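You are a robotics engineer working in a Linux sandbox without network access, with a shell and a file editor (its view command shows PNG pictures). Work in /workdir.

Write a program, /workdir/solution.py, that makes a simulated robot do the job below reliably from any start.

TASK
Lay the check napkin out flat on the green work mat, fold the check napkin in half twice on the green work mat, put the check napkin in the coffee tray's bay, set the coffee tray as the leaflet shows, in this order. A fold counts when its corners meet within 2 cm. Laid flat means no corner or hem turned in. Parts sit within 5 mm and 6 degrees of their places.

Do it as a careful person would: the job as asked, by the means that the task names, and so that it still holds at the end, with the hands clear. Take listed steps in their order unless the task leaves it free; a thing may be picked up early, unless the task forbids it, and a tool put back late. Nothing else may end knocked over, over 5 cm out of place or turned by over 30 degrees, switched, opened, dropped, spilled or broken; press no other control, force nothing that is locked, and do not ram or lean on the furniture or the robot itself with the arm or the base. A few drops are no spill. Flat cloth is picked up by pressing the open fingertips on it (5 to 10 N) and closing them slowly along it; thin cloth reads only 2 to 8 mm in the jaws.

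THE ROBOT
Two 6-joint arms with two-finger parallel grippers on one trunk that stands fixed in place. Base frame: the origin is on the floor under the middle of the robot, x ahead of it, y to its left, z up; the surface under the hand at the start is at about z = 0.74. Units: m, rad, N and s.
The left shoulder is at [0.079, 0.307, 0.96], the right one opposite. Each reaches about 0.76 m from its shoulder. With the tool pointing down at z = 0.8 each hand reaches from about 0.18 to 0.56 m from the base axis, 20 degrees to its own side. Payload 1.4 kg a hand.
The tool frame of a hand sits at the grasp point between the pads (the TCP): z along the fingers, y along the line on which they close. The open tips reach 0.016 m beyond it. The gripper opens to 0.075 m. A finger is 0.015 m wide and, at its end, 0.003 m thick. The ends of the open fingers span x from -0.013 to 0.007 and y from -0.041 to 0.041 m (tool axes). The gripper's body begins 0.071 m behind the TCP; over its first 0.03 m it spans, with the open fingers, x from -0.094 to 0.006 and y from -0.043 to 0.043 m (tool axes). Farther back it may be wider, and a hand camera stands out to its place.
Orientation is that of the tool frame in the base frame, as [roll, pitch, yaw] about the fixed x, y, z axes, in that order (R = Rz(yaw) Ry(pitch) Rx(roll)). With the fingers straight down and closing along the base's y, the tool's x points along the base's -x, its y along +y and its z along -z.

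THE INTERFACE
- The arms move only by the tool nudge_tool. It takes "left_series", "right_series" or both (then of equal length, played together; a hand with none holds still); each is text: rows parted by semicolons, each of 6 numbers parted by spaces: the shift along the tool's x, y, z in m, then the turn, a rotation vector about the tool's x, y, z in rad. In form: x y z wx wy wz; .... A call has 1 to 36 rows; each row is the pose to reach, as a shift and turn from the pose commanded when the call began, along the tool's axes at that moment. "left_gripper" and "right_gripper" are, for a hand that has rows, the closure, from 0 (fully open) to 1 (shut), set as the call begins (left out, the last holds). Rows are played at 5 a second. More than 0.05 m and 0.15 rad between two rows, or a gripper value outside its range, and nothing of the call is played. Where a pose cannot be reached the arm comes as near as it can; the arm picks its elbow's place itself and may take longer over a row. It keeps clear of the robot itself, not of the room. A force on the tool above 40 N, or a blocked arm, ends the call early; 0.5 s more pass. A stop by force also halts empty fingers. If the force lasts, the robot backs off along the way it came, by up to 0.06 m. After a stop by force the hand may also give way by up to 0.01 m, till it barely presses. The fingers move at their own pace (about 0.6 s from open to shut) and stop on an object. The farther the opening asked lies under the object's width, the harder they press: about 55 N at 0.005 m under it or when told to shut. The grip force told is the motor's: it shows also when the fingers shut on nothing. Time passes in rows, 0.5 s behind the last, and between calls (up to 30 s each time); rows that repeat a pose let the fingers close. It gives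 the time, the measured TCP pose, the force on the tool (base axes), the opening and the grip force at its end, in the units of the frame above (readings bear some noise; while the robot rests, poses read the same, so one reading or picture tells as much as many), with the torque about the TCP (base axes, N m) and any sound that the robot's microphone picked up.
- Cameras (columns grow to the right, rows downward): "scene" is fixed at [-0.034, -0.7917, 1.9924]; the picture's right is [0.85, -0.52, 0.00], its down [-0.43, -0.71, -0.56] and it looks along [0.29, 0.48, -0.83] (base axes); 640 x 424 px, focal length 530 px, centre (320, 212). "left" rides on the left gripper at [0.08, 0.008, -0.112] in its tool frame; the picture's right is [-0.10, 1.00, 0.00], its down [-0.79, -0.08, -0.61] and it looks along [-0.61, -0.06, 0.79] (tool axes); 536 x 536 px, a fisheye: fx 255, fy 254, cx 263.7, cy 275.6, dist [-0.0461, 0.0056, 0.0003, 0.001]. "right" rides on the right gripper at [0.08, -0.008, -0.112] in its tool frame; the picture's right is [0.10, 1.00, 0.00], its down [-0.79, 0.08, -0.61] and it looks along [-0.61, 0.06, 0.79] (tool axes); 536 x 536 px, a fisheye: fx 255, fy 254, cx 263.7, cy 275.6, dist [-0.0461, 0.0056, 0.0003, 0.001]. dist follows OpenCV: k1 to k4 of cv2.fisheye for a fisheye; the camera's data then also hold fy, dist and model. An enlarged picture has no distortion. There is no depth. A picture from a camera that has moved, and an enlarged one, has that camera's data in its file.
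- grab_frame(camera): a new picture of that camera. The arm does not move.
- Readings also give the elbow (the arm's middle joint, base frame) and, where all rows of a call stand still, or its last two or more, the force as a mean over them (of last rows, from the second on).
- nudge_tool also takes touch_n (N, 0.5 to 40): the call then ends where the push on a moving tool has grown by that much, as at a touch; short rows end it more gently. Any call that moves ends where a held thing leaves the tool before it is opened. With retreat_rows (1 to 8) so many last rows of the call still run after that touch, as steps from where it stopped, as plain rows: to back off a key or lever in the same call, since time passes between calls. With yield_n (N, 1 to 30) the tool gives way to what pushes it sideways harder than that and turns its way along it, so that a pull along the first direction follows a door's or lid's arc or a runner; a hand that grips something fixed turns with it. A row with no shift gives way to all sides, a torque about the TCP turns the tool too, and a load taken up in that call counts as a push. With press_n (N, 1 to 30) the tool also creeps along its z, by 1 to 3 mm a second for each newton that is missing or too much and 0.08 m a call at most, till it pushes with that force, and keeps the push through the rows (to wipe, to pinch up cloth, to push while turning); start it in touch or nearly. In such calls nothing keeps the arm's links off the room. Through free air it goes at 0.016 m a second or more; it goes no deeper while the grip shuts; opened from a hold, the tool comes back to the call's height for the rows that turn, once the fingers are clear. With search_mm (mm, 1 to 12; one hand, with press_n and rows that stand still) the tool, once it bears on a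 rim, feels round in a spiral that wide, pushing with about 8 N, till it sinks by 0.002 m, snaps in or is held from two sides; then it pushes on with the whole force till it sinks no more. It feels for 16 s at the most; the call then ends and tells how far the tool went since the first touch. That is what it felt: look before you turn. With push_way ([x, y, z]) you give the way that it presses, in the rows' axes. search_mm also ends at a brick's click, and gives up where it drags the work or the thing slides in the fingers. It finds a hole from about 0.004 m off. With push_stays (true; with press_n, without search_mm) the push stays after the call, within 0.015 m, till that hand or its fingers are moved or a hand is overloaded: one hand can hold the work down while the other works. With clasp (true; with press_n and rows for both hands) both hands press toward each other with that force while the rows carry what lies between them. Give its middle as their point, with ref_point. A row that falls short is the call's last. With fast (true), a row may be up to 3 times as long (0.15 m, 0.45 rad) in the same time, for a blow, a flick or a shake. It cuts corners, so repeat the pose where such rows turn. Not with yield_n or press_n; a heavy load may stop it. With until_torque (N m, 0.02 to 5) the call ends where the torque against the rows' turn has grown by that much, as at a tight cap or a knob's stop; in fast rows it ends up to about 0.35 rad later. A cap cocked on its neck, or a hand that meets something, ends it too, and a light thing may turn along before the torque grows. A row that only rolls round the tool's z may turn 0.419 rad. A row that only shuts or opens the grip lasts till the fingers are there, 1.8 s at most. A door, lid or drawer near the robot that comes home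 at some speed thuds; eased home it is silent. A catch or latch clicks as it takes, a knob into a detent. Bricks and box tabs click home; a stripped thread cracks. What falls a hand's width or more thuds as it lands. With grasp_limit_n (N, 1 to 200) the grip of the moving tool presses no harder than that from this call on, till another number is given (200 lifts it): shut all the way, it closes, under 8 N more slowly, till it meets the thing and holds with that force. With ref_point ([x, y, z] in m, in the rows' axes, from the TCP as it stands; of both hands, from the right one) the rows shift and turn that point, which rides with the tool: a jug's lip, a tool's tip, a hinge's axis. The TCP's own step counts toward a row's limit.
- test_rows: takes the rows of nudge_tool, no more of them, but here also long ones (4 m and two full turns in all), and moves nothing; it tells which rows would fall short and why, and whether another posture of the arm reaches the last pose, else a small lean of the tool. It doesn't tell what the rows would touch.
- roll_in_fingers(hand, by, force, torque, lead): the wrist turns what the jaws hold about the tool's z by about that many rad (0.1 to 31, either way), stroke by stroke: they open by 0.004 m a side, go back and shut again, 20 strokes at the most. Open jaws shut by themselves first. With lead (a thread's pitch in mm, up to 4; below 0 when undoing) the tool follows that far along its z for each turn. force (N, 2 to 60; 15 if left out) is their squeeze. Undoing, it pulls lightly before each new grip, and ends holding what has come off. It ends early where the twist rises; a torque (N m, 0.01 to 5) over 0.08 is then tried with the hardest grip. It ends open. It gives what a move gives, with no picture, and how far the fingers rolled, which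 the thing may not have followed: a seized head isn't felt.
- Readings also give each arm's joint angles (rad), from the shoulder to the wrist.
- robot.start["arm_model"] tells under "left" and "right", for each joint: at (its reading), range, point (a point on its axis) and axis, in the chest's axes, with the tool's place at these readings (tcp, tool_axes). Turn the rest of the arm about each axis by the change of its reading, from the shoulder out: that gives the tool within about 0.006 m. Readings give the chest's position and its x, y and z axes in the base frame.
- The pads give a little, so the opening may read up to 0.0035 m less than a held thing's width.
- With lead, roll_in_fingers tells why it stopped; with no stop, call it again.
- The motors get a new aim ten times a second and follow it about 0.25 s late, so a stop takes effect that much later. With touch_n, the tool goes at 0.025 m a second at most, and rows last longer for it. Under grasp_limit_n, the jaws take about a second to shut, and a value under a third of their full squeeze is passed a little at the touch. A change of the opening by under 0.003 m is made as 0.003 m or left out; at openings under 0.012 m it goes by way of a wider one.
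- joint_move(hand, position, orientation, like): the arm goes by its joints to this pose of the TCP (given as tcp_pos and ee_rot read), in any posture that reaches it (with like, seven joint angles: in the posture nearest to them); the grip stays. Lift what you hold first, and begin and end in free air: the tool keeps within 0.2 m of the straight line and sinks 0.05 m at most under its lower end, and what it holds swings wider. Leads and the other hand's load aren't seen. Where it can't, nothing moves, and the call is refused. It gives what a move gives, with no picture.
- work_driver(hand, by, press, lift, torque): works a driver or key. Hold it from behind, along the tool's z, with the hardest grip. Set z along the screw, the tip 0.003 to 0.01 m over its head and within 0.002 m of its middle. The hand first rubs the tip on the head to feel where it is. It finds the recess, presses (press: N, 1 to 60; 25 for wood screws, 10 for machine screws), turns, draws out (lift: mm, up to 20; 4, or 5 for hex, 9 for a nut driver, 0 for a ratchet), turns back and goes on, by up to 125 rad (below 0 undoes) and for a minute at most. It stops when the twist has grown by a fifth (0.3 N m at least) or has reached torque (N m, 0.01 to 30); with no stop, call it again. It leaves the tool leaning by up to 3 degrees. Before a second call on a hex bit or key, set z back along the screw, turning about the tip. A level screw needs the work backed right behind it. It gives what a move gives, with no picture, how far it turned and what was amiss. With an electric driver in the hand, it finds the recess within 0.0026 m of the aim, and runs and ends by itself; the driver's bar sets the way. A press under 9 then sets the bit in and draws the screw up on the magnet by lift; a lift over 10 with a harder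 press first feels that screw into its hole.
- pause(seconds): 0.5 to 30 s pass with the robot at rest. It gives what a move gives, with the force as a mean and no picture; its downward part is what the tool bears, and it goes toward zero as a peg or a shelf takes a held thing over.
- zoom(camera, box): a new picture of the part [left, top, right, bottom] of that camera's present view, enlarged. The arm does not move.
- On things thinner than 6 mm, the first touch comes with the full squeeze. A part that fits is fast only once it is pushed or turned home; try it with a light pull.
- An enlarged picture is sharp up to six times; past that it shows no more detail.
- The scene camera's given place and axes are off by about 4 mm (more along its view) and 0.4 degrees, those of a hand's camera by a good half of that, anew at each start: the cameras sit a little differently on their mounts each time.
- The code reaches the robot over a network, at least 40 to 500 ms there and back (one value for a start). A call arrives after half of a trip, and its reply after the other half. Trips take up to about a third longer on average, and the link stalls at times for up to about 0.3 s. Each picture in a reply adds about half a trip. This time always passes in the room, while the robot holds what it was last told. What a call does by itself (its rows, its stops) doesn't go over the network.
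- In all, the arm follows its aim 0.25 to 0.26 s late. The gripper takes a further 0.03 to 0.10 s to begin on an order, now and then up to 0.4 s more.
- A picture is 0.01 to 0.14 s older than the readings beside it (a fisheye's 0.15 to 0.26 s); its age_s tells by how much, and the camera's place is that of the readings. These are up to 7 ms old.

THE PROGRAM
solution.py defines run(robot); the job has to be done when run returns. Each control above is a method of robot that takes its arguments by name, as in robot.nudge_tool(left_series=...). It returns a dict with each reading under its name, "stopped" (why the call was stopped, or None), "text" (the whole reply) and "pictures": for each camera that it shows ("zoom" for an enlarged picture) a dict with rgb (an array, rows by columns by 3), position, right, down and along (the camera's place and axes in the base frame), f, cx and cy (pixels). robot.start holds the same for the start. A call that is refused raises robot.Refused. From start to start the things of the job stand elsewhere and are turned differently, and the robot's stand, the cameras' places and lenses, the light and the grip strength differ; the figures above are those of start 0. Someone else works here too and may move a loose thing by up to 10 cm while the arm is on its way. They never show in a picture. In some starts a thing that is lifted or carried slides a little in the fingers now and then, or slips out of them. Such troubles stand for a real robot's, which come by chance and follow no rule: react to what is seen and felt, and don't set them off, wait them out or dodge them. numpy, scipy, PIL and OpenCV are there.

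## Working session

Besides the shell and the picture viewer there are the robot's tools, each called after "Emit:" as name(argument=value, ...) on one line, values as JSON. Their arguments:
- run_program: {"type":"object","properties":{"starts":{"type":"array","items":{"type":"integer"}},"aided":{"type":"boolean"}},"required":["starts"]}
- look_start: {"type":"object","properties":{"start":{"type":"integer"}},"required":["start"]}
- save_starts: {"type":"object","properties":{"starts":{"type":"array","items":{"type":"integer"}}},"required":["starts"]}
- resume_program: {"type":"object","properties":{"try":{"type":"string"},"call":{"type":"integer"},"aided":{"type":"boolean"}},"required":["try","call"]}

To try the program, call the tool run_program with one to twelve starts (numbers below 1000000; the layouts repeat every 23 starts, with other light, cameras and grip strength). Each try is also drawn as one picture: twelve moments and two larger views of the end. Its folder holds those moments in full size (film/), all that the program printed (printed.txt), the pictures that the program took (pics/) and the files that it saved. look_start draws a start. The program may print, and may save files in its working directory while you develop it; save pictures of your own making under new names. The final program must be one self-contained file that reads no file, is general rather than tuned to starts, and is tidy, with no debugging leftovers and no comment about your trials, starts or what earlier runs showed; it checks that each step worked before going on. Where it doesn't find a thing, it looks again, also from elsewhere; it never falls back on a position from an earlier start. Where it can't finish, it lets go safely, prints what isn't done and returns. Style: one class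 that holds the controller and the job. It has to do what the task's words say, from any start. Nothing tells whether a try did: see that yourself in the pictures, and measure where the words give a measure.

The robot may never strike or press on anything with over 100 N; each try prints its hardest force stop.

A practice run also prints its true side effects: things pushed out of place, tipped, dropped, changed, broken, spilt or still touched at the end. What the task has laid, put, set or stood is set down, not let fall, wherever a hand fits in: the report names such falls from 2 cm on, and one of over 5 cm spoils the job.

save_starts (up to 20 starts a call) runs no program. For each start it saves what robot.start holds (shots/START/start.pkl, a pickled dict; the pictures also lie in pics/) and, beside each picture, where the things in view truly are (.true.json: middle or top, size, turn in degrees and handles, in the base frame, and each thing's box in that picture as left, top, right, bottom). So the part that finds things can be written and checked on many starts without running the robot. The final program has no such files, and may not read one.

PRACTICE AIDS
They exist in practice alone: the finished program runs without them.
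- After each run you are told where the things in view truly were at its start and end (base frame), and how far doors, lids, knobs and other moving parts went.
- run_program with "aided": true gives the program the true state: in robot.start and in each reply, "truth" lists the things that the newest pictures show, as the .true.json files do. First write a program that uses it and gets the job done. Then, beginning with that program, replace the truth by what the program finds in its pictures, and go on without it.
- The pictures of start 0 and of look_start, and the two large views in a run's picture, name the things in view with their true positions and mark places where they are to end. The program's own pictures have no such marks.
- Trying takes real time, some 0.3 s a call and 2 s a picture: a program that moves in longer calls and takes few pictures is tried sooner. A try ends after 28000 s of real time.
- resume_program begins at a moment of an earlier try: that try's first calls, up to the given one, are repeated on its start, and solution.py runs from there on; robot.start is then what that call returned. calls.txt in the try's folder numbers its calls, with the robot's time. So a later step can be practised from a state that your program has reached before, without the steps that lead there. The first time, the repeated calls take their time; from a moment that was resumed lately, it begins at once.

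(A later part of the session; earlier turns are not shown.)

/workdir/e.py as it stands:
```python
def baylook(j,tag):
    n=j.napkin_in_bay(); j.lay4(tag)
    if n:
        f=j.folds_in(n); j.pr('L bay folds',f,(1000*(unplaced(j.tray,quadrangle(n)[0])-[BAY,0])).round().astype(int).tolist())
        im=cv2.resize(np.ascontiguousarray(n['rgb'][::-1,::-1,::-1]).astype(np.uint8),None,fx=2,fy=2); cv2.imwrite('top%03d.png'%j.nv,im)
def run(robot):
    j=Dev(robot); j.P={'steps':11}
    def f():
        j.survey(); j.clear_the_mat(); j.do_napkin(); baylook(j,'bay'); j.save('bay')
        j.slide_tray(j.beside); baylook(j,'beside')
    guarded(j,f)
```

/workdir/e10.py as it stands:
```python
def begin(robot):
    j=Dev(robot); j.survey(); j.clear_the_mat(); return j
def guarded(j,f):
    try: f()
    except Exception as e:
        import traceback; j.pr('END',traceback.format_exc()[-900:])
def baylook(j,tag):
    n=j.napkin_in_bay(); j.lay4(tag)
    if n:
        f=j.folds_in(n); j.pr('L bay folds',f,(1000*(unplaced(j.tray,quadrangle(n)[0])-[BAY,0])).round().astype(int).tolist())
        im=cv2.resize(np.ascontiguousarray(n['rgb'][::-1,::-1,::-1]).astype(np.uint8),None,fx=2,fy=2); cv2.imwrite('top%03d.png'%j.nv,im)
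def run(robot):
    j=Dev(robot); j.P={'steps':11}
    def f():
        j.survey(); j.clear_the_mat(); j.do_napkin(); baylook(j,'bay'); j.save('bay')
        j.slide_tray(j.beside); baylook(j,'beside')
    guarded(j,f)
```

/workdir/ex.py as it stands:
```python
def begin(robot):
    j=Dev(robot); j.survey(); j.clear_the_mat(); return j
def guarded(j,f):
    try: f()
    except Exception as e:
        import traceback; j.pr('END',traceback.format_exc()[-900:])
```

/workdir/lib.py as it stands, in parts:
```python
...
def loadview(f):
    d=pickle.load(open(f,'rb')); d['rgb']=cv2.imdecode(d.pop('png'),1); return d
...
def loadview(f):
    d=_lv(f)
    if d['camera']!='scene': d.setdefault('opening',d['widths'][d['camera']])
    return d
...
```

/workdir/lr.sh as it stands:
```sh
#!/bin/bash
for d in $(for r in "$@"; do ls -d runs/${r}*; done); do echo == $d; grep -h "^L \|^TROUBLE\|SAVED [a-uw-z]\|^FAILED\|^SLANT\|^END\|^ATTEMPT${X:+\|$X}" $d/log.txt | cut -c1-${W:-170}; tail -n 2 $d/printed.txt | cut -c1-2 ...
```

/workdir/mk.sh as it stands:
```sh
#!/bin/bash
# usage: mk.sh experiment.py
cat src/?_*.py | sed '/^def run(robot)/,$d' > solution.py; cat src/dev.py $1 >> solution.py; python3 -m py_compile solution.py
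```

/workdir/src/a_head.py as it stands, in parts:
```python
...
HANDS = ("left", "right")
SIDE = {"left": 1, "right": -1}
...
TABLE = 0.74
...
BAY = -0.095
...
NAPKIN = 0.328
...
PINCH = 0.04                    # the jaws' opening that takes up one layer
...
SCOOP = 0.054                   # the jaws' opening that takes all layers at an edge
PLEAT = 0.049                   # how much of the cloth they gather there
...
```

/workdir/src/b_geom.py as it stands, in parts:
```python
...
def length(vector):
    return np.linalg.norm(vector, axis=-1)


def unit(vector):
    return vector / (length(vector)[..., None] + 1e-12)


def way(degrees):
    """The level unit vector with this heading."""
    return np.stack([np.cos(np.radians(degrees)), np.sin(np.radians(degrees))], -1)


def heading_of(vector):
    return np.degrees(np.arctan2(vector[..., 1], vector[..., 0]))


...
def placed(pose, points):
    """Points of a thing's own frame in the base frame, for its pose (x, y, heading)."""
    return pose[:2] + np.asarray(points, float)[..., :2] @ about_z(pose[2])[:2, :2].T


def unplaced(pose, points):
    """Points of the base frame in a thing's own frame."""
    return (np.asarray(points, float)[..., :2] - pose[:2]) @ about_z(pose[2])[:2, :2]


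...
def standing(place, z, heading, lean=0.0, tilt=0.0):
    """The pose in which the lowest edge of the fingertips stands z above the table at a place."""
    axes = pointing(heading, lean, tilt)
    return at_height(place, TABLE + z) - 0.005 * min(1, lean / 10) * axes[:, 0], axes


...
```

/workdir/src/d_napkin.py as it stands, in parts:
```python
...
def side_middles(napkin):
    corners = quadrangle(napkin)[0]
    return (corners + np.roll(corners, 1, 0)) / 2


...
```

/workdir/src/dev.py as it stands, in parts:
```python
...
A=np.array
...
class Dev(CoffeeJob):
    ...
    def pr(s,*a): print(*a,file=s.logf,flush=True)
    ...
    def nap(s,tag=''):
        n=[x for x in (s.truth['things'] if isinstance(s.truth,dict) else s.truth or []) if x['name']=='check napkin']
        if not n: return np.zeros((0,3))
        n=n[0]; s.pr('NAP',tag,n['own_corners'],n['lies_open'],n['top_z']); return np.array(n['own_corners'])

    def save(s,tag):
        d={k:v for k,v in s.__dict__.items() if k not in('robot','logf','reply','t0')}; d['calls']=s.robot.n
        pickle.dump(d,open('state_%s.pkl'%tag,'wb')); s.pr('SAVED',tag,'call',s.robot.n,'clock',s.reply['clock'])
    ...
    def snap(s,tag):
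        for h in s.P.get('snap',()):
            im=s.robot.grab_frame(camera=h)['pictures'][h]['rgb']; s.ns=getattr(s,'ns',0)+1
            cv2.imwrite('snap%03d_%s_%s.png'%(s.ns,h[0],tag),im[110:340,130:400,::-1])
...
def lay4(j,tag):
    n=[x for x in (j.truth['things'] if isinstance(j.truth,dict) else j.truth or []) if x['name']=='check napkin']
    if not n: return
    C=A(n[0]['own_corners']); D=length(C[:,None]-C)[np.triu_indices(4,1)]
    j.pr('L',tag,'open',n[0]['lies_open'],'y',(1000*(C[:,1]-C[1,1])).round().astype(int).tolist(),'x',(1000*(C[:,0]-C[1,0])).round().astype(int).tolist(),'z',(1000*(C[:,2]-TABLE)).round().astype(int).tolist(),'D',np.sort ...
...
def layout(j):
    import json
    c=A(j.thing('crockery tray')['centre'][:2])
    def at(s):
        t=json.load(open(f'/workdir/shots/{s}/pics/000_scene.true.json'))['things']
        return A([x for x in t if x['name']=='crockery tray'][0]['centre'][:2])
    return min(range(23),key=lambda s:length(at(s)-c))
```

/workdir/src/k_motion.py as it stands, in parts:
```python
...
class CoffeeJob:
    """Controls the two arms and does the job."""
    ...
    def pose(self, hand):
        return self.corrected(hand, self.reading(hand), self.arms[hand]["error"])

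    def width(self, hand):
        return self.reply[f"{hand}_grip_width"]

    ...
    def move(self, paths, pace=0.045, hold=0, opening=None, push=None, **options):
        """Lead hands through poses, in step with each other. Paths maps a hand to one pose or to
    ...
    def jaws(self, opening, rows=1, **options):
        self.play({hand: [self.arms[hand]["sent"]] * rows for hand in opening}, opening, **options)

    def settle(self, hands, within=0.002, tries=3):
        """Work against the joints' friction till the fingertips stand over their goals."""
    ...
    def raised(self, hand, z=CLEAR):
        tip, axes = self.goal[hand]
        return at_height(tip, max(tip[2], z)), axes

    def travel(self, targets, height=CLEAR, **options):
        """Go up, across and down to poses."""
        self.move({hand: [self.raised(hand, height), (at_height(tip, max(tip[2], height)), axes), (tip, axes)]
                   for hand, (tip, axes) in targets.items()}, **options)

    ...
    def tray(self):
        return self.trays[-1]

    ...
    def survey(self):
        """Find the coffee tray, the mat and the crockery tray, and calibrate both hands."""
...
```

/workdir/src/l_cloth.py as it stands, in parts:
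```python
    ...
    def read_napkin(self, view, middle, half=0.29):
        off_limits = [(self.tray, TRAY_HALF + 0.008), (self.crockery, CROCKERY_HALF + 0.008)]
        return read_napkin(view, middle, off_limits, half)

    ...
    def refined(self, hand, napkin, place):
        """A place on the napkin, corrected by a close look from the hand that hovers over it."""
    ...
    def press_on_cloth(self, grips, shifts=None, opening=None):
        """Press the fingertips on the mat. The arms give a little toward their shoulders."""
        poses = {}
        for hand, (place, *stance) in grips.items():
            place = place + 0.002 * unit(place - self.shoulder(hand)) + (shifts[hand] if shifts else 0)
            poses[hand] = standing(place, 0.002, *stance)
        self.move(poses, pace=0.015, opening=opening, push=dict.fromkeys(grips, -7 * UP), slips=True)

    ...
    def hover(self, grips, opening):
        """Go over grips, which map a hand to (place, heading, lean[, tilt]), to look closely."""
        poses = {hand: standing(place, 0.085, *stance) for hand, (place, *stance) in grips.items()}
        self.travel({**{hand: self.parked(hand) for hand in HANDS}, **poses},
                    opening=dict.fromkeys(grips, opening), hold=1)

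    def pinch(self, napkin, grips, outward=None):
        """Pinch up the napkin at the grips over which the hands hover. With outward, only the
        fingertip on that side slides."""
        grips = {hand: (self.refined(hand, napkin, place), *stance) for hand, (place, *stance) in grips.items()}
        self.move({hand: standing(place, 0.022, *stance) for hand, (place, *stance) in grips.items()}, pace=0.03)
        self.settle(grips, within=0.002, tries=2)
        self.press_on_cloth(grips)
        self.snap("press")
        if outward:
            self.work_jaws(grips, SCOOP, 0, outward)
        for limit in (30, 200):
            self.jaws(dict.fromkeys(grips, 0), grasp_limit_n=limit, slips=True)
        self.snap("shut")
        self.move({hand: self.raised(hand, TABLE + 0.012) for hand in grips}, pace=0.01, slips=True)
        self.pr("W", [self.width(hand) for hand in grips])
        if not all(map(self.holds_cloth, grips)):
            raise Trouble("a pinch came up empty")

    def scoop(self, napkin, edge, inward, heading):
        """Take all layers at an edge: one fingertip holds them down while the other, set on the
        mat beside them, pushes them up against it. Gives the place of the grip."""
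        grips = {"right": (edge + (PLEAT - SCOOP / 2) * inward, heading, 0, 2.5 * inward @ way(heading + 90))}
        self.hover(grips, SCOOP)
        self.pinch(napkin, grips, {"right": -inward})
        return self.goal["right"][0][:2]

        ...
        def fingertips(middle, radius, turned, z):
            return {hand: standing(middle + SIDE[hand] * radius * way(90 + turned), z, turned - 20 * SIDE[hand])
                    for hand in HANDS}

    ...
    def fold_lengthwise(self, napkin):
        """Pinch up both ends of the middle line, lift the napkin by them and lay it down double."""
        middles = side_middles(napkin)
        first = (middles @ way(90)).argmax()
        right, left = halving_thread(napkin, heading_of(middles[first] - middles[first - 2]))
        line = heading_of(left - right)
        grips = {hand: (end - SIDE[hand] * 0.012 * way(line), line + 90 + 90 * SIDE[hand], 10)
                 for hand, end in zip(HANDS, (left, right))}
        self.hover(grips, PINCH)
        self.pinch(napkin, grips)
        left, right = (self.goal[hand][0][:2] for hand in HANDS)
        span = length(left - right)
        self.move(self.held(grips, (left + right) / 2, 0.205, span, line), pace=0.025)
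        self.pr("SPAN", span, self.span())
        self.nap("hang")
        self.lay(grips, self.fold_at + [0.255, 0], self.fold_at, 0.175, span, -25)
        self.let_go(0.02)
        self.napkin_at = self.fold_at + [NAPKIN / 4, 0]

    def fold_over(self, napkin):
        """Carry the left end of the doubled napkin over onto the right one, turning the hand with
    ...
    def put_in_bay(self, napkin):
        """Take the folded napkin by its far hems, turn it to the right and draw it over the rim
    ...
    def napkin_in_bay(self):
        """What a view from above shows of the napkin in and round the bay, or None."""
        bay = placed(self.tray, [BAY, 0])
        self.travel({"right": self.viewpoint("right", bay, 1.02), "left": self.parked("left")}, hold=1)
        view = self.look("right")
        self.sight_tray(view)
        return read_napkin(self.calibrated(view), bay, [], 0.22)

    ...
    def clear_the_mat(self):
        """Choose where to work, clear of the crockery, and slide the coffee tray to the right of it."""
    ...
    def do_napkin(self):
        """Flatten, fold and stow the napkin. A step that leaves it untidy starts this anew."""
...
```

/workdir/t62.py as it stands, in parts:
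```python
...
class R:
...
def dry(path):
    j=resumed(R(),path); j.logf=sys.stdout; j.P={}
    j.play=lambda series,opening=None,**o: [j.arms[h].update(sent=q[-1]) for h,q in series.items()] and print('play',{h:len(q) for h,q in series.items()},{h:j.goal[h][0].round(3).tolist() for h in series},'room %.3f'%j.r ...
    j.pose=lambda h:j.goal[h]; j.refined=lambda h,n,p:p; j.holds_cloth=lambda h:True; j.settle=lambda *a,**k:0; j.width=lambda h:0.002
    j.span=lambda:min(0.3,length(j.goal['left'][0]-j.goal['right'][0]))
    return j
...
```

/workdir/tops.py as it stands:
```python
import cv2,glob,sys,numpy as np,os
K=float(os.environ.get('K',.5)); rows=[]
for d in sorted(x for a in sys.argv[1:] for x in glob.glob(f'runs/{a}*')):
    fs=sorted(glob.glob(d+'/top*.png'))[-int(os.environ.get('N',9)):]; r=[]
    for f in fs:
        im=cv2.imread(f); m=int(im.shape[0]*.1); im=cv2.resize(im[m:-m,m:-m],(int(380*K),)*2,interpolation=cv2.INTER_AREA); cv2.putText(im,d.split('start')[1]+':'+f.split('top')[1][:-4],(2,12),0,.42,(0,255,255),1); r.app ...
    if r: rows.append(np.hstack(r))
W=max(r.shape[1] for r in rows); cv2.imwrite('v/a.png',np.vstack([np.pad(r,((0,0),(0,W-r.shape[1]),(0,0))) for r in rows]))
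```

```bash
cd /workdir; cp -r src src_bak9; python3 - <<'E'
p='src/l_cloth.py'; s=open(p).read()
old=s[s.index('    def pinch(self'):s.index('        self.snap("press")')]
new='''    def come_down(self, grips):
        self.move({hand: standing(place, 0.022, *stance) for hand, (place, *stance) in grips.items()}, pace=0.03)
        self.settle(grips, within=0.002, tries=2)
        self.press_on_cloth(grips)

    def centre(self, hand, napkin, aim, grip):
        """Come down anew till a place on the napkin lies midway between the pressed fingertips."""
        place, *stance = grip
        for left in (2, 1, 0):
            tip, axes = self.pose(hand)
            miss = (self.refined(hand, napkin, aim) - tip[:2]) @ axes[:2, 1]
            self.pr("MISS", hand, (1000 * miss * axes[:2, 1]).round(1), self.reply[hand + "_moment"], self.width(hand))
            if abs(miss) < 0.002 or not left:
                return
            place = place + 0.8 * miss * axes[:2, 1]
            self.come_down({hand: (place, *stance)})

    def pinch(self, napkin, aims, outward=None, exact=False):
        """Pinch up the napkin at the grips over which the hands hover. With outward, only the
        fingertip on that side slides."""
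        grips = {hand: (self.refined(hand, napkin, place), *stance) for hand, (place, *stance) in aims.items()}
        self.come_down(grips)
        for hand in grips if exact else ():
            self.centre(hand, napkin, aims[hand][0], grips[hand])
'''
s=s.replace(old,new)
s=s.replace('''grips = {hand: (end - SIDE[hand] * 0.012 * way(line), line + 90 + 90 * SIDE[hand], 10)
                 for hand, end in zip(HANDS, (left, right))}
        self.hover(grips, PINCH)
        self.pinch(napkin, grips)''','''grips = {hand: (end - SIDE[hand] * self.P.get("inset", 0.023) * way(line), line + 90 + 90 * SIDE[hand], 10)
                 for hand, end in zip(HANDS, (left, right))}
        self.hover(grips, self.P.get("ridge", 0.034))
        self.pinch(napkin, grips, exact=True)''')
open(p,'w').write(s)
E
cat > e_carry.py <<'E'
def rel(j,tag):
    n=[x for x in (j.truth['things'] if isinstance(j.truth,dict) else j.truth or []) if x['name']=='check napkin']
    if not n: return
    C=A(n[0]['own_corners'])[j.order]; tip,axes=j.goal['right']; h=heading_of(-axes[:2,0]); R=1000*unplaced(np.r_[tip[:2],h],C)
    D=length(C[:,None]-C).max()
    j.pr('C %-8s'%tag,'side',R[:,0].round().astype(int).tolist(),'fwd',(-R[:,1]).round().astype(int).tolist(),'z',(1000*(C[:,2]-TABLE)).round().astype(int).tolist(),'D %d'%(1000*D),'top %d'%(1000*(n[0]['top_z']-TABLE)),'w',j.width('right'))
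def stack_order(j,napkin):
    C=j.nap('strip'); o=np.argsort(C[:,1]); F=j.flatC
    r=o[:2][np.argsort(F[o[:2],0])]; l=o[2:][np.argsort(-F[o[2:],0])]; j.order=np.r_[r,l]
def fold1(j,napkin):
    j.flatC=j.nap('flat'); CoffeeJob.fold_lengthwise(j,napkin)
def fold2(j,napkin):
    stack_order(j,napkin); CoffeeJob.fold_over(j,napkin)
def carry(j,napkin):
    P=j.P; z=P.get('z',0.06); off=P.get('off',0); hand='right'
    folds, hems = sorted(side_middles(napkin), key=lambda middle: middle[0])[::3]
    heading = heading_of(hems - folds) + 90
    hems=hems-off*way(heading); inward=way(heading+90)
    j.hover({hand:(hems+(PLEAT-SCOOP/2)*inward,heading,0,2.5)},SCOOP); rel(j,'before')
    grip = j.scoop(napkin, hems, inward, heading); rel(j,'scooped')
    j.travel({hand: standing(grip + [0.01, 0], z, heading)}, TABLE + z, pace=0.022); rel(j,'lifted')
    left = way(j.tray[2] + 90)
    end = placed(j.tray, [BAY-off, 0]) - (NAPKIN / 4 - PLEAT) * left
    rim = end + 0.19 * left
    turned = grip + min(length(rim - grip) / 2, 0.1) * unit(rim - grip) + [0.03, 0]
    j.move({hand: [standing(turned, z, (heading + 2 * j.tray[2]) / 3),standing(rim,z,j.tray[2])]},pace=0.022); rel(j,'turned')
    back=P.get('back',0)
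    for tag,p,zz in (('on rim',end+0.11*left,z),('over',end+(z-0.02)*left,z),('down',end-back*left,0.026),('back',end,0.022))[:4 if back else 3]:
        j.move({hand:standing(p,zz,j.tray[2])},pace=0.022); rel(j,tag)
    j.jaws({hand: 0.06}); rel(j,'open')
    j.move({hand: j.raised(hand)}); rel(j,'away')
Dev.fold_lengthwise=fold1; Dev.fold_over=fold2; Dev.put_in_bay=carry
def baylook(j,tag):
    n=j.napkin_in_bay(); j.lay4(tag)
    if n:
        im=cv2.resize(np.ascontiguousarray(n['rgb'][::-1,::-1,::-1]).astype(np.uint8),None,fx=2,fy=2); cv2.imwrite('top%03d.png'%j.nv,im)
E
cat e_carry.py > e.py; cat >> e.py <<'E'
def run(robot):
    j=Dev(robot)
    def f():
        j.survey(); k=layout(j); j.P={'steps':9,**{21:dict(back=.012),22:dict(z=.09),0:dict(off=.041),1:dict(z=.04),2:dict(off=.02,z=.075)}[k]}; j.pr('L P',j.P)
        j.clear_the_mat(); j.do_napkin(); baylook(j,'bay'); j.save('bay')
    guarded(j,f)
E
cat ex.py e.py > e10.py; ./mk.sh e10.py; cat t62.py | head -40
```

```text
# dry run of cloth primitives on a kinematic stand-in
import sys,pickle
src=open('solution.py').read(); exec(src)
from lib import loadview
class R:
    Refused=KeyError
    def __init__(s): s.start=pickle.load(open('shots/0/start.pkl','rb'))
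def dry(path):
    j=resumed(R(),path); j.logf=sys.stdout; j.P={}
    j.play=lambda series,opening=None,**o: [j.arms[h].update(sent=q[-1]) for h,q in series.items()] and print('play',{h:len(q) for h,q in series.items()},{h:j.goal[h][0].round(3).tolist() for h in series},'room %.3f'%j.room(j.goal))
    j.pose=lambda h:j.goal[h]; j.refined=lambda h,n,p:p; j.holds_cloth=lambda h:True; j.settle=lambda *a,**k:0; j.width=lambda h:0.002
    j.span=lambda:min(0.3,length(j.goal['left'][0]-j.goal['right'][0]))
    return j
if __name__=='__main__':
    j=dry('runs/097_start32/state_v15.pkl'); v=loadview('runs/097_start32/view015.pkl'); n=j.read_napkin(v,j.napkin_at)
    j.turn_napkin(n,-90); print(); j.spread_by_ridge(n)
```

```bash
cd /workdir; cat > t68.py <<'E'
from t62 import *
j=dry('runs/100_start43/state_v21.pkl'); j.play=lambda series,opening=None,**o:[j.arms[h].update(sent=q[-1]) for h,q in series.items()]
j.reply=dict(j.reply); j.refined=lambda h,n,p:p+.003
v=loadview('runs/100_start43/view021.pkl'); n=j.read_napkin(v,j.napkin_at); j.fold_lengthwise(n)
v=loadview('runs/100_start43/view024.pkl'); j.truth=v['truth']; n=j.read_napkin(v,j.napkin_at); j.fold_over(n); print(j.order)
v=loadview('runs/100_start43/view027.pkl'); j.truth=v['truth']; n=j.read_napkin(v,j.napkin_at)
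for P in (dict(back=.012),dict(z=.09),dict(off=.041),dict(z=.04)): j.P=P; j.put_in_bay(n)
E
python3 t68.py 2>&1 | grep -v "^NAP\|^L " | cut -c1-150 | head -40; rm -f top0*.png
```

```text
MISS left [-1.8 -0. ] [0.0, 0.0, 0.03] 0.002
MISS right [-1.9 -0. ] [0.02, 0.02, 0.0] 0.002
W [0.002, 0.002]
SPAN 0.27670602796393506 0.27670602796393506
W [0.002]
[3 2 1 0]
C before   side [-78, -80, -83, -75] fwd [19, 22, 11, 16] z [1, 1, 4, 5] D 11 top 14 w 0.002
W [0.002]
C scooped  side [-82, -84, -87, -79] fwd [41, 44, 33, 38] z [1, 1, 4, 5] D 11 top 14 w 0.002
C lifted   side [-82, -84, -87, -79] fwd [31, 34, 23, 28] z [1, 1, 4, 5] D 11 top 14 w 0.002
C turned   side [59, 62, 51, 56] fwd [-89, -87, -84, -92] z [1, 1, 4, 5] D 11 top 14 w 0.002
C on rim   side [59, 62, 51, 56] fwd [-169, -167, -164, -172] z [1, 1, 4, 5] D 11 top 14 w 0.002
C over     side [59, 62, 51, 56] fwd [-239, -237, -234, -242] z [1, 1, 4, 5] D 11 top 14 w 0.002
C down     side [59, 62, 51, 56] fwd [-291, -289, -286, -294] z [1, 1, 4, 5] D 11 top 14 w 0.002
C back     side [59, 62, 51, 56] fwd [-279, -277, -274, -282] z [1, 1, 4, 5] D 11 top 14 w 0.002
C open     side [59, 62, 51, 56] fwd [-279, -277, -274, -282] z [1, 1, 4, 5] D 11 top 14 w 0.002
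C away     side [59, 62, 51, 56] fwd [-279, -277, -274, -282] z [1, 1, 4, 5] D 11 top 14 w 0.002
C before   side [-78, -80, -83, -75] fwd [19, 22, 11, 16] z [1, 1, 4, 5] D 11 top 14 w 0.002
W [0.002]
C scooped  side [-82, -84, -87, -79] fwd [41, 44, 33, 38] z [1, 1, 4, 5] D 11 top 14 w 0.002
C lifted   side [-82, -84, -87, -79] fwd [31, 34, 23, 28] z [1, 1, 4, 5] D 11 top 14 w 0.002
C turned   side [59, 62, 51, 56] fwd [-89, -87, -84, -92] z [1, 1, 4, 5] D 11 top 14 w 0.002
C on rim   side [59, 62, 51, 56] fwd [-169, -167, -164, -172] z [1, 1, 4, 5] D 11 top 14 w 0.002
C over     side [59, 62, 51, 56] fwd [-209, -207, -204, -212] z [1, 1, 4, 5] D 11 top 14 w 0.002
C down     side [59, 62, 51, 56] fwd [-279, -277, -274, -282] z [1, 1, 4, 5] D 11 top 14 w 0.002
C open     side [59, 62, 51, 56] fwd [-279, -277, -274, -282] z [1, 1, 4, 5] D 11 top 14 w 0.002
C away     side [59, 62, 51, 56] fwd [-279, -277, -274, -282] z [1, 1, 4, 5] D 11 top 14 w 0.002
C before   side [-37, -39, -42, -34] fwd [19, 22, 11, 16] z [1, 1, 4, 5] D 11 top 14 w 0.002
W [0.002]
C scooped  side [-41, -43, -46, -38] fwd [41, 44, 33, 38] z [1, 1, 4, 5] D 11 top 14 w 0.002
C lifted   side [-41, -43, -46, -38] fwd [31, 34, 23, 28] z [1, 1, 4, 5] D 11 top 14 w 0.002
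C turned   side [100, 103, 92, 97] fwd [-89, -87, -84, -92] z [1, 1, 4, 5] D 11 top 14 w 0.002
C on rim   side [100, 103, 92, 97] fwd [-169, -167, -164, -172] z [1, 1, 4, 5] D 11 top 14 w 0.002
C over     side [100, 103, 92, 97] fwd [-239, -237, -234, -242] z [1, 1, 4, 5] D 11 top 14 w 0.002
C down     side [100, 103, 92, 97] fwd [-279, -277, -274, -282] z [1, 1, 4, 5] D 11 top 14 w 0.002
C open     side [100, 103, 92, 97] fwd [-279, -277, -274, -282] z [1, 1, 4, 5] D 11 top 14 w 0.002
C away     side [100, 103, 92, 97] fwd [-279, -277, -274, -282] z [1, 1, 4, 5] D 11 top 14 w 0.002
C before   side [-78, -80, -83, -75] fwd [19, 22, 11, 16] z [1, 1, 4, 5] D 11 top 14 w 0.002
W [0.002]
C scooped  side [-82, -84, -87, -79] fwd [41, 44, 33, 38] z [1, 1, 4, 5] D 11 top 14 w 0.002
```

Emit:
run_program(starts=[44,45,46,47,48], aided=true)

```text
start 44: the program ran to its end; ended at 321 s after 181 calls; force stops 0; side effects: none; picture: runs/101_start44/film.png
truly, at the start (base frame, m): check napkin middle [0.48, 0.084, 0.764], its own corners [[0.519, 0.213, 0.743], [0.489, 0.096, 0.74], [0.37, -0.002, 0.747], [0.528, 0.073, 0.758]], 21% lying open; green work mat top [0.52, 0.1, 0.74], turned 0.0 degrees; coffee tray's bay top [0.413, -0.095, 0.746], turned -91.0 degrees; coffee tray middle [0.508, -0.097, 0.75], turned -91.0 degrees; blue coffee beaker middle [0.346, 0.502, 0.771], turned -87.0 degrees; blue coffee beaker middle [0.435, 0.422, 0.771], turned -87.0 degrees; cream pourer middle [0.52, 0.426, 0.778], turned -87.0 degrees; small tumbler middle [0.516, 0.511, 0.782], turned -87.0 degrees; small tumbler middle [0.605, 0.431, 0.782], turned -87.0 degrees; yellow sugar pot middle [0.431, 0.507, 0.77], turned -87.0 degrees; sugar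 pot lid middle [0.351, 0.417, 0.759], turned -87.0 degrees; crockery tray middle [0.476, 0.466, 0.746], turned -87.0 degrees
truly, at the end (base frame, m): check napkin middle [0.409, -0.434, 0.752], its own corners [[0.401, -0.445, 0.747], [0.34, -0.52, 0.747], [0.328, -0.51, 0.749], [0.344, -0.511, 0.746]], 24% lying open; green work mat top [0.52, 0.1, 0.74], turned 0.0 degrees; coffee tray's bay top [0.409, -0.444, 0.746], turned -88.0 degrees; coffee tray middle [0.504, -0.441, 0.75], turned -88.0 degrees; blue coffee beaker middle [0.346, 0.502, 0.771], turned -87.0 degrees; blue coffee beaker middle [0.435, 0.422, 0.771], turned -87.0 degrees; cream pourer middle [0.52, 0.426, 0.778], turned -87.0 degrees; small tumbler middle [0.516, 0.511, 0.782], turned -87.0 degrees; small tumbler middle [0.605, 0.431, 0.782], turned -87.0 degrees; yellow sugar pot middle [0.431, 0.507, 0.77], turned -87.0 degrees; sugar pot lid middle [0.351, 0.417, 0.759], turned -87.0 degrees; crockery tray middle [0.476, 0.466, 0.746], turned -87.0 degrees

start 45: the program ran to its end; ended at 457 s after 254 calls; force stops 0; side effects: none; picture: runs/101_start45/film.png
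truly, at the start (base frame, m): check napkin middle [0.481, 0.035, 0.763], its own corners [[0.52, 0.163, 0.743], [0.489, 0.046, 0.74], [0.372, -0.06, 0.741], [0.527, 0.026, 0.751]], 20% lying open; coffee tray's bay top [0.441, -0.267, 0.746], turned -101.0 degrees; coffee tray middle [0.534, -0.285, 0.75], turned -101.0 degrees; blue coffee beaker middle [0.354, 0.42, 0.771], turned -87.0 degrees; blue coffee beaker middle [0.444, 0.34, 0.771], turned -87.0 degrees; cream pourer middle [0.529, 0.345, 0.778], turned -87.0 degrees; small tumbler middle [0.524, 0.43, 0.782], turned -87.0 degrees; small tumbler middle [0.614, 0.35, 0.782], turned -87.0 degrees; yellow sugar pot middle [0.439, 0.425, 0.77], turned -87.0 degrees; sugar pot lid middle [0.359, 0.335, 0.759], turned -87.0 degrees; crockery tray middle [0.484, 0.385, 0.746], turned -87.0 degrees
truly, at the end (base frame, m): check napkin middle [0.45, 0.009, 0.743], its own corners [[0.293, 0.179, 0.744], [0.286, -0.147, 0.741], [0.611, -0.158, 0.741], [0.598, 0.17, 0.744]], 95% lying open; green work mat top [0.52, 0.05, 0.74], turned 0.0 degrees; coffee tray's bay top [0.402, -0.448, 0.746], turned -88.0 degrees; coffee tray middle [0.497, -0.445, 0.75], turned -88.0 degrees; blue coffee beaker middle [0.354, 0.42, 0.771], turned -87.0 degrees; blue coffee beaker middle [0.444, 0.34, 0.771], turned -87.0 degrees; cream pourer middle [0.529, 0.345, 0.778], turned -87.0 degrees; small tumbler middle [0.524, 0.43, 0.782], turned -87.0 degrees; small tumbler middle [0.614, 0.35, 0.782], turned -87.0 degrees; yellow sugar pot middle [0.439, 0.425, 0.77], turned -87.0 degrees; sugar pot lid middle [0.359, 0.335, 0.759], turned -87.0 degrees; coffee tray leaflet middle [0.817, 0.225, 0.873], turned -89.0 degrees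; crockery tray middle [0.484, 0.385, 0.746], turned -87.0 degrees; pasta tree leaflet middle [0.961, -0.24, 0.873], turned 90.0 degrees

start 46: the program ran to its end; ended at 395 s after 243 calls; force stops 0; side effects: none; picture: runs/101_start46/film.png
truly, at the start (base frame, m): check napkin middle [0.481, -0.065, 0.763], its own corners [[0.52, 0.063, 0.743], [0.489, -0.054, 0.74], [0.372, -0.16, 0.741], [0.527, -0.074, 0.751]], 20% lying open; coffee tray's bay top [0.476, -0.371, 0.746], turned -75.0 degrees; coffee tray middle [0.567, -0.346, 0.75], turned -75.0 degrees; blue coffee beaker middle [0.34, 0.325, 0.771], turned -94.0 degrees; blue coffee beaker middle [0.419, 0.234, 0.771], turned -94.0 degrees; cream pourer middle [0.504, 0.229, 0.778], turned -94.0 degrees; small tumbler middle [0.51, 0.313, 0.782], turned -94.0 degrees; small tumbler middle [0.589, 0.223, 0.782], turned -94.0 degrees; yellow sugar pot middle [0.425, 0.319, 0.77], turned -94.0 degrees; sugar pot lid middle [0.335, 0.24, 0.759], turned -94.0 degrees; crockery tray middle [0.465, 0.274, 0.746], turned -94.0 degrees
truly, at the end (base frame, m): check napkin middle [0.376, -0.077, 0.744], its own corners [[0.503, 0.08, 0.741], [0.391, 0.09, 0.744], [0.401, -0.228, 0.741], [0.468, -0.226, 0.759]], 63% lying open; green work mat top [0.52, -0.05, 0.74], turned 0.0 degrees; coffee tray's bay top [0.406, -0.497, 0.746], turned -89.0 degrees; coffee tray middle [0.501, -0.495, 0.75], turned -89.0 degrees; blue coffee beaker middle [0.34, 0.325, 0.771], turned -94.0 degrees; blue coffee beaker middle [0.419, 0.234, 0.771], turned -94.0 degrees; cream pourer middle [0.504, 0.229, 0.778], turned -94.0 degrees; small tumbler middle [0.51, 0.313, 0.782], turned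 -94.0 degrees; small tumbler middle [0.589, 0.223, 0.782], turned -94.0 degrees; yellow sugar pot middle [0.425, 0.319, 0.77], turned -94.0 degrees; sugar pot lid middle [0.335, 0.24, 0.759], turned -94.0 degrees; crockery tray middle [0.465, 0.274, 0.746], turned -94.0 degrees

start 47: the program ran to its end; ended at 400 s after 278 calls; force stops 0; side effects: none; picture: runs/101_start47/film.png
truly, at the start (base frame, m): check napkin middle [0.481, 0.035, 0.763], its own corners [[0.52, 0.163, 0.743], [0.489, 0.046, 0.74], [0.372, -0.06, 0.741], [0.527, 0.026, 0.751]], 20% lying open; coffee tray's bay top [0.424, -0.297, 0.746], turned -101.0 degrees; coffee tray middle [0.517, -0.315, 0.75], turned -101.0 degrees; blue coffee beaker middle [0.371, 0.426, 0.771], turned -97.0 degrees; blue coffee beaker middle [0.444, 0.331, 0.771], turned -97.0 degrees; cream pourer middle [0.529, 0.32, 0.778], turned -97.0 degrees; small tumbler middle [0.54, 0.404, 0.782], turned -97.0 degrees; small tumbler middle [0.613, 0.309, 0.782], turned -97.0 degrees; yellow sugar pot middle [0.456, 0.415, 0.77], turned -97.0 degrees; sugar pot lid middle [0.36, 0.342, 0.759], turned -97.0 degrees; crockery tray middle [0.492, 0.367, 0.746], turned -97.0 degrees
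truly, at the end (base frame, m): check napkin middle [0.448, 0.002, 0.742], its own corners [[0.604, -0.169, 0.743], [0.619, 0.149, 0.747], [0.287, 0.172, 0.741], [0.282, -0.145, 0.742]], 95% lying open; green work mat top [0.52, 0.05, 0.74], turned 0.0 degrees; coffee tray's bay top [0.397, -0.447, 0.746], turned -90.0 degrees; coffee tray middle [0.492, -0.447, 0.75], turned -90.0 degrees; blue coffee beaker middle [0.371, 0.426, 0.771], turned -97.0 degrees; blue coffee beaker middle [0.444, 0.331, 0.771], turned -97.0 degrees; cream pourer middle [0.529, 0.32, 0.778], turned -97.0 degrees; small tumbler middle [0.54, 0.404, 0.782], turned -97.0 degrees; small tumbler middle [0.613, 0.309, 0.782], turned -97.0 degrees; yellow sugar pot middle [0.456, 0.415, 0.77], turned -97.0 degrees; sugar pot lid middle [0.36, 0.342, 0.759], turned -97.0 degrees; coffee tray leaflet middle [0.845, 0.24, 0.873], turned -84.0 degrees; crockery tray middle [0.492, 0.367, 0.746], turned -97.0 degrees

start 48: the program ran to its end; ended at 323 s after 185 calls; force stops 0; side effects: none; picture: runs/101_start48/film.png
truly, at the start (base frame, m): check napkin middle [0.481, -0.065, 0.763], its own corners [[0.52, 0.063, 0.743], [0.489, -0.054, 0.74], [0.372, -0.16, 0.741], [0.527, -0.074, 0.751]], 20% lying open; coffee tray's bay top [0.444, -0.341, 0.746], turned -85.0 degrees; coffee tray middle [0.539, -0.333, 0.75], turned -85.0 degrees; blue coffee beaker middle [0.368, 0.288, 0.771], turned -85.0 degrees; blue coffee beaker middle [0.46, 0.21, 0.771], turned -85.0 degrees; cream pourer middle [0.545, 0.218, 0.778], turned -85.0 degrees; small tumbler middle [0.538, 0.302, 0.782], turned -85.0 degrees; small tumbler middle [0.629, 0.225, 0.782], turned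 -85.0 degrees; yellow sugar pot middle [0.453, 0.295, 0.77], turned -85.0 degrees; sugar pot lid middle [0.375, 0.203, 0.759], turned -85.0 degrees; crockery tray middle [0.499, 0.256, 0.746], turned -85.0 degrees
truly, at the end (base frame, m): check napkin middle [0.387, -0.491, 0.756], its own corners [[0.339, -0.603, 0.757], [0.331, -0.606, 0.747], [0.324, -0.594, 0.747], [0.428, -0.379, 0.759]], 26% lying open; green work mat top [0.52, -0.05, 0.74], turned 0.0 degrees; coffee tray's bay top [0.4, -0.521, 0.746], turned -89.0 degrees; coffee tray middle [0.495, -0.519, 0.75], turned -89.0 degrees; blue coffee beaker middle [0.368, 0.288, 0.771], turned -85.0 degrees; blue coffee beaker middle [0.46, 0.21, 0.771], turned -85.0 degrees; small tumbler middle [0.629, 0.225, 0.782], turned -85.0 degrees; sugar pot lid middle [0.375, 0.203, 0.759], turned -85.0 degrees; crockery tray middle [0.499, 0.256, 0.746], turned -85.0 degrees
```

```bash
cd /workdir; W=165 X="^C \|^MISS" ./lr.sh 101 | grep -v "L smoothed" ; python3 t64.py 101; K=.5 N=9 python3 tops.py 101
```

```text
== runs/101_start44
L P {'steps': 9, 'back': 0.012}
L folds None open 0.26 y [118, 0, -152, -37] x [8, 0, -115, 34] z [1, 0, 1, 6] D [51, 118, 157, 188, 191, 297] top 54 hz 298 t 43.7
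L folds None open 0.56 y [151, 0, -286, -111] x [-196, 0, -161, -70] z [1, 6, 1, 8] D [131, 197, 247, 291, 328, 438] top 27 hz 299 t 89.9
L folds None open 0.95 y [-18, 0, -326, -339] x [-318, 0, 26, -300] z [2, 3, 1, 1] D [319, 322, 326, 327, 453, 462] top 9 hz 299 t 144.4
L folds 0 open 0.94 y [-320, 0, 4, -313] x [-11, 0, 315, 315] z [2, 2, 1, 1] D [315, 317, 320, 326, 444, 460] top 14 hz 339 t 163.1
MISS left [ 1.3 -0. ] [0.04, -0.07, -0.03] 0.034
MISS right [ 1.4 -0. ] [-0.06, -0.07, 0.01] 0.0338
L folds 1 open 0.5 y [-331, 0, 9, -320] x [-8, 0, -7, -6] z [1, 1, 2, 2] D [11, 11, 320, 329, 331, 340] top 13 hz 296 t 207.2
L out open 0.25 y [-17, 0, -19, -6] x [23, 0, 11, 25] z [2, 14, 13, 2] D [11, 16, 22, 22, 28, 31] top 34 hz 72 t 247.9
L folds 2 open 0.26 y [-6, 0, -16, 6] x [5, 0, -5, 8] z [1, 7, 4, 2] D [10, 11, 12, 14, 17, 26] top 17 hz 301 t 280.8
C before   side [-78, -66, -89, -72] fwd [19, 21, 9, 14] z [1, 2, 4, 7] D 25 top 17 w 0.0536
C scooped  side [-64, -54, -81, -62] fwd [35, 29, 26, 29] z [1, 7, 19, 30] D 29 top 37 w 0.0034
C lifted   side [-26, -42, -67, -48] fwd [33, 31, 35, 35] z [19, 49, 60, 69] D 57 top 85 w 0.0034
C turned   side [-24, -45, -67, -49] fwd [28, 32, 39, 37] z [16, 49, 60, 66] D 62 top 86 w 0.0032
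C on rim   side [-12, -41, -68, -47] fwd [-11, 26, 32, 34] z [9, 41, 53, 62] D 83 top 87 w 0.0032
C over     side [-19, -41, -66, -46] fwd [2, 31, 37, 39] z [7, 42, 55, 62] D 75 top 85 w 0.0032
C down     side [-8, -48, -68, -46] fwd [-37, 22, 30, 36] z [7, 7, 15, 25] D 90 top 53 w 0.0032
C back     side [-10, -56, -72, -51] fwd [-36, 27, 31, 36] z [7, 7, 9, 17] D 91 top 45 w 0.0032
C open     side [-10, -68, -84, -73] fwd [-36, 29, 27, 38] z [7, 6, 9, 7] D 97 top 29 w 0.0598
C away     side [-10, -68, -84, -73] fwd [-36, 29, 27, 38] z [7, 6, 9, 7] D 97 top 29 w 0.0598
L bay open 0.24 y [75, 0, 10, 9] x [61, 0, -12, 4] z [7, 7, 9, 6] D [10, 16, 16, 87, 97, 98] top 29 hz 281 t 320.4
SAVED bay call 181 clock 320.4
== runs/101_start45
L P {'steps': 9, 'z': 0.09}
L folds None open 0.2 y [117, 0, -106, -20] x [31, 0, -117, 38] z [3, 0, 1, 11] D [44, 121, 137, 158, 178, 268] top 75 hz 298 t 48.1
TROUBLE stopped in row 10 (left hand): the arm was blocked; the commanded pose is now the measured one []
FAILED stopped in row 10 (left hand): the arm was blocked; the commanded pose is now the measured one
L folds None open 0.28 y [144, 0, -281, -134] x [-26, 0, -44, 13] z [1, 1, 3, 1] D [135, 146, 158, 281, 284, 425] top 29 hz 299 t 104.2
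L folds None open 0.35 y [164, 0, -242, -101] x [-200, 0, -204, -41] z [1, 1, 17, 1] D [109, 216, 259, 309, 317, 406] top 39 hz 301 t 140.8
L folds None open 0.38 y [181, 0, -245, -86] x [-208, 0, -185, -45] z [1, 2, 8, 4] D [97, 212, 276, 307, 313, 427] top 30 hz 299 t 181.4
L folds None open 0.67 y [-74, 0, -312, -226] x [-310, 0, 30, -205] z [9, 1, 15, 1] D [185, 251, 305, 314, 319, 415] top 27 hz 300 t 241.4
L folds None open 0.7 y [322, 0, 26, 245] x [-12, 0, -306, -178] z [10, 2, 13, 1] D [183, 254, 303, 307, 322, 417] top 22 hz 300 t 258.6
L folds None open 0.51 y [329, 0, 9, 320] x [-5, 0, 25, 24] z [9, 5, 17, 1] D [29, 31, 311, 321, 322, 329] top 17 hz 299 t 305.0
L folds None open 0.57 y [135, 0, 4, 331] x [-225, 0, 46, 10] z [5, 8, 1, 1] D [47, 262, 301, 306, 329, 331] top 31 hz 300 t 358.3
FAILED a pinch came up empty
L folds None open 0.58 y [130, 0, 10, 320] x [-238, 0, 41, 1] z [5, 6, 1, 1] D [42, 271, 304, 305, 313, 320] top 31 hz 299 t 404.9
END Traceback (most recent call last):
== runs/101_start46
L P {'steps': 9, 'off': 0.041}
L folds None open 0.2 y [117, 0, -106, -20] x [31, 0, -117, 38] z [3, 0, 1, 11] D [44, 121, 137, 158, 178, 268] top 75 hz 298 t 36.2
L folds None open 0.42 y [162, 0, -173, -49] x [-147, 0, -239, -86] z [1, 15, 3, 6] D [99, 197, 219, 220, 295, 347] top 38 hz 300 t 77.7
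L folds None open 0.67 y [-77, 0, -311, -180] x [-297, 0, -31, -154] z [1, 14, 1, 5] D [176, 180, 237, 307, 313, 354] top 25 hz 299 t 130.3
L folds None open 0.65 y [305, 0, 99, 188] x [1, 0, -297, -134] z [1, 14, 1, 6] D [179, 186, 231, 305, 313, 362] top 25 hz 299 t 147.9
L folds None open 0.46 y [300, 0, 60, 311] x [37, 0, 38, 33] z [1, 14, 4, 2] D [12, 72, 240, 251, 303, 313] top 26 hz 298 t 180.9
L folds None open 0.5 y [154, 0, -116, 162] x [256, 0, 266, 263] z [2, 1, 6, 1] D [11, 270, 278, 290, 299, 309] top 33 hz 301 t 234.3
L folds None open 0.55 y [166, 0, -146, 177] x [261, 0, 273, 269] z [3, 1, 16, 2] D [14, 309, 310, 313, 322, 323] top 35 hz 340 t 295.9
L folds None open 0.81 y [270, 0, -16, 264] x [94, 0, 328, 281] z [1, 1, 12, 1] D [187, 284, 286, 329, 370, 386] top 33 hz 299 t 350.4
L folds None open 0.81 y [-104, 0, -329, -277] x [266, 0, -17, 271] z [1, 1, 12, 1] D [173, 286, 293, 330, 362, 388] top 23 hz 301 t 365.8
END Traceback (most recent call last):
== runs/101_start47
L P {'steps': 9, 'z': 0.04}
L folds None open 0.2 y [117, 0, -106, -20] x [31, 0, -117, 38] z [3, 0, 1, 11] D [44, 121, 137, 158, 178, 268] top 75 hz 299 t 37.0
L folds None open 0.57 y [150, 0, -279, -100] x [-191, 0, -157, -83] z [1, 1, 1, 1] D [130, 194, 243, 272, 320, 430] top 27 hz 300 t 79.7
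L folds 0 open 0.96 y [1, 0, -333, -320] x [-326, 0, 2, -323] z [6, 1, 4, 1] D [321, 325, 326, 333, 455, 468] top 11 hz 302 t 126.5
MISS left [-2.2 -0. ] [0.04, 0.11, 0.01] 0.0338
MISS left [-1.5 -0. ] [0.06, 0.11, 0.01] 0.0338
MISS right [-0.4 -0. ] [-0.05, -0.02, 0.01] 0.0335
L folds None open 0.49 y [48, 0, -290, -282] x [8, 0, 14, 11] z [6, 5, 2, 1] D [9, 49, 282, 290, 330, 338] top 38 hz 297 t 173.2
L folds None open 0.49 y [143, 0, -280, -67] x [10, 0, 15, -115] z [4, 1, 1, 1] D [133, 143, 244, 250, 280, 423] top 28 hz 338 t 227.0
L folds None open 0.4 y [111, 0, -274, -106] x [-97, 0, -127, 95] z [1, 1, 1, 1] D [142, 147, 278, 290, 302, 386] top 35 hz 302 t 258.8
L folds None open 0.38 y [141, 0, -278, -57] x [-100, 0, -87, 106] z [5, 1, 8, 1] D [120, 173, 286, 291, 293, 419] top 38 hz 301 t 300.8
FAILED a pinch came up empty
L folds None open 0.42 y [144, 0, -274, -65] x [-102, 0, -74, 104] z [1, 1, 5, 1] D [123, 176, 275, 284, 293, 419] top 36 hz 298 t 341.3
L folds None open 0.94 y [-10, 0, -329, -330] x [320, 0, -13, 298] z [1, 9, 2, 4] D [311, 320, 321, 329, 445, 461] top 13 hz 302 t 389.2
END Traceback (most recent call last):
== runs/101_start48
L P {'steps': 9, 'off': 0.02, 'z': 0.075}
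L folds None open 0.2 y [117, 0, -106, -20] x [31, 0, -117, 38] z [3, 0, 1, 11] D [44, 121, 137, 158, 178, 268] top 75 hz 298 t 43.6
L folds None open 0.61 y [147, 0, -294, -114] x [-225, 0, -150, -77] z [7, 1, 1, 3] D [138, 194, 269, 300, 330, 447] top 21 hz 301 t 89.0
L folds 0 open 0.96 y [-2, 0, -328, -333] x [-316, 0, 22, -306] z [5, 1, 1, 1] D [316, 328, 329, 331, 452, 470] top 12 hz 299 t 148.5
MISS left [2. 0.] [0.0, -0.2, 0.01] 0.0343
MISS left [1.8 0.1] [0.04, -0.14, 0.03] 0.0343
MISS right [-1. -0.] [-0.01, -0.08, -0.01] 0.0335
L folds 1 open 0.51 y [7, 0, -328, -326] x [-1, 0, 2, -2] z [1, 1, 1, 1] D [4, 7, 326, 328, 333, 335] top 11 hz 297 t 209.9
L out open 0.26 y [8, 0, -49, -47] x [1, 0, -1, -5] z [10, 12, 1, 1] D [4, 8, 49, 50, 56, 58] top 19 hz 73 t 245.2
L folds 2 open 0.26 y [11, 0, 4, 6] x [1, 0, -4, -8] z [10, 3, 2, 1] D [5, 6, 10, 12, 13, 14] top 12 hz 300 t 279.3
C before   side [-57, -60, -64, -53] fwd [8, 12, 16, 17] z [1, 2, 3, 10] D 13 top 12 w 0.054
C scooped  side [-66, -57, -46, -44] fwd [25, 23, 26, 15] z [1, 9, 12, 47] D 52 top 47 w 0.0032
C lifted   side [-79, -57, -56, -50] fwd [34, 17, 16, 12] z [1, 79, 80, 103] D 108 top 102 w 0.0032
C turned   side [-32, -61, -63, -60] fwd [26, 22, 14, 10] z [1, 75, 79, 88] D 93 top 97 w 0.0032
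C on rim   side [-32, -58, -64, -60] fwd [-54, 24, 12, 7] z [1, 76, 81, 88] D 111 top 98 w 0.0032
C over     side [-10, -59, -64, -60] fwd [-109, 21, 12, 7] z [0, 76, 81, 89] D 158 top 99 w 0.0032
C down     side [48, -52, -61, -57] fwd [-180, 25, 9, 3] z [17, 25, 31, 37] D 228 top 50 w 0.0032
C open     side [48, -58, -52, -43] fwd [-180, 34, 46, 43] z [19, 7, 7, 17] D 247 top 43 w 0.06
C away     side [48, -58, -52, -43] fwd [-180, 34, 46, 43] z [19, 7, 7, 17] D 247 top 43 w 0.06
L bay open 0.26 y [3, 0, 12, 227] x [8, 0, -7, 97] z [17, 7, 7, 19] D [13, 14, 20, 239, 241, 247] top 43 hz 281 t 321.9
SAVED bay call 185 clock 321.9
101_start44 | l len 315 hover +5 shift -6.0 above -9 press -3 shut -2  hang +3 | r len 326 hover +2 shift +1.7 above +1 press +4 shut +6  hang +1Traceback (most recent call last):
  File "/workdir/t64.py", line 16, in <module>
    out+=' | %s len %d hover %+.0f shift %+.1f above %+.0f press %+.0f shut %+.0f  hang %+.0f'%(h[0],1000*np.linalg.norm(F[p[0]]-F[p[1]]),1000*(vec(last('hover<'))[0]-mid),1000*sh,1000*(vec([x for x in L[i-32:i] if 'pinch<pinch' in x and ' %s ['%h[0] in x][0])[0]-mid),1000*(vec(last('press_on'))[0]-mid),1000*(vec(last('jaws<'))[0]-mid),1000*(C[p[1],2]-C[p[0],2])/2)
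                                                                                                                                                    ~~~~^^^^^^^^^^
  File "/workdir/t64.py", line 14, in <lambda>
    last=lambda key:[x for x in L[i-32:i] if key in x and ' %s ['%h[0] in x][-1]
                    ~~~~~~~~~~~~~~~~~~~~~~~~~~~~~~~~~~~~~~~~~~~~~~~~~~~~~~~~^^^^
IndexError: list index out of range
```

```bash
cd /workdir; sed -i 's/L\[i-32:i\]/L[i-52:i]/g' t64.py; python3 t64.py 101; K=.55 N=9 python3 tops.py 101
```

```text
101_start44 | l len 315 hover +5 shift -6.0 above -9 press -3 shut -2  hang +3 | r len 326 hover +2 shift +1.7 above +1 press +4 shut +6  hang +1
101_start47 | l len 326 hover +7 shift -4.6 above +2 press +5 shut +5  hang +8 | r len 325 hover +6 shift -0.8 above +5 press +6 shut +7  hang +1
101_start48 | l len 316 hover +10 shift -0.2 above +8 press +7 shut +10  hang +2 | r len 328 hover +0 shift -1.4 above -6 press -1 shut +0  hang -2
```

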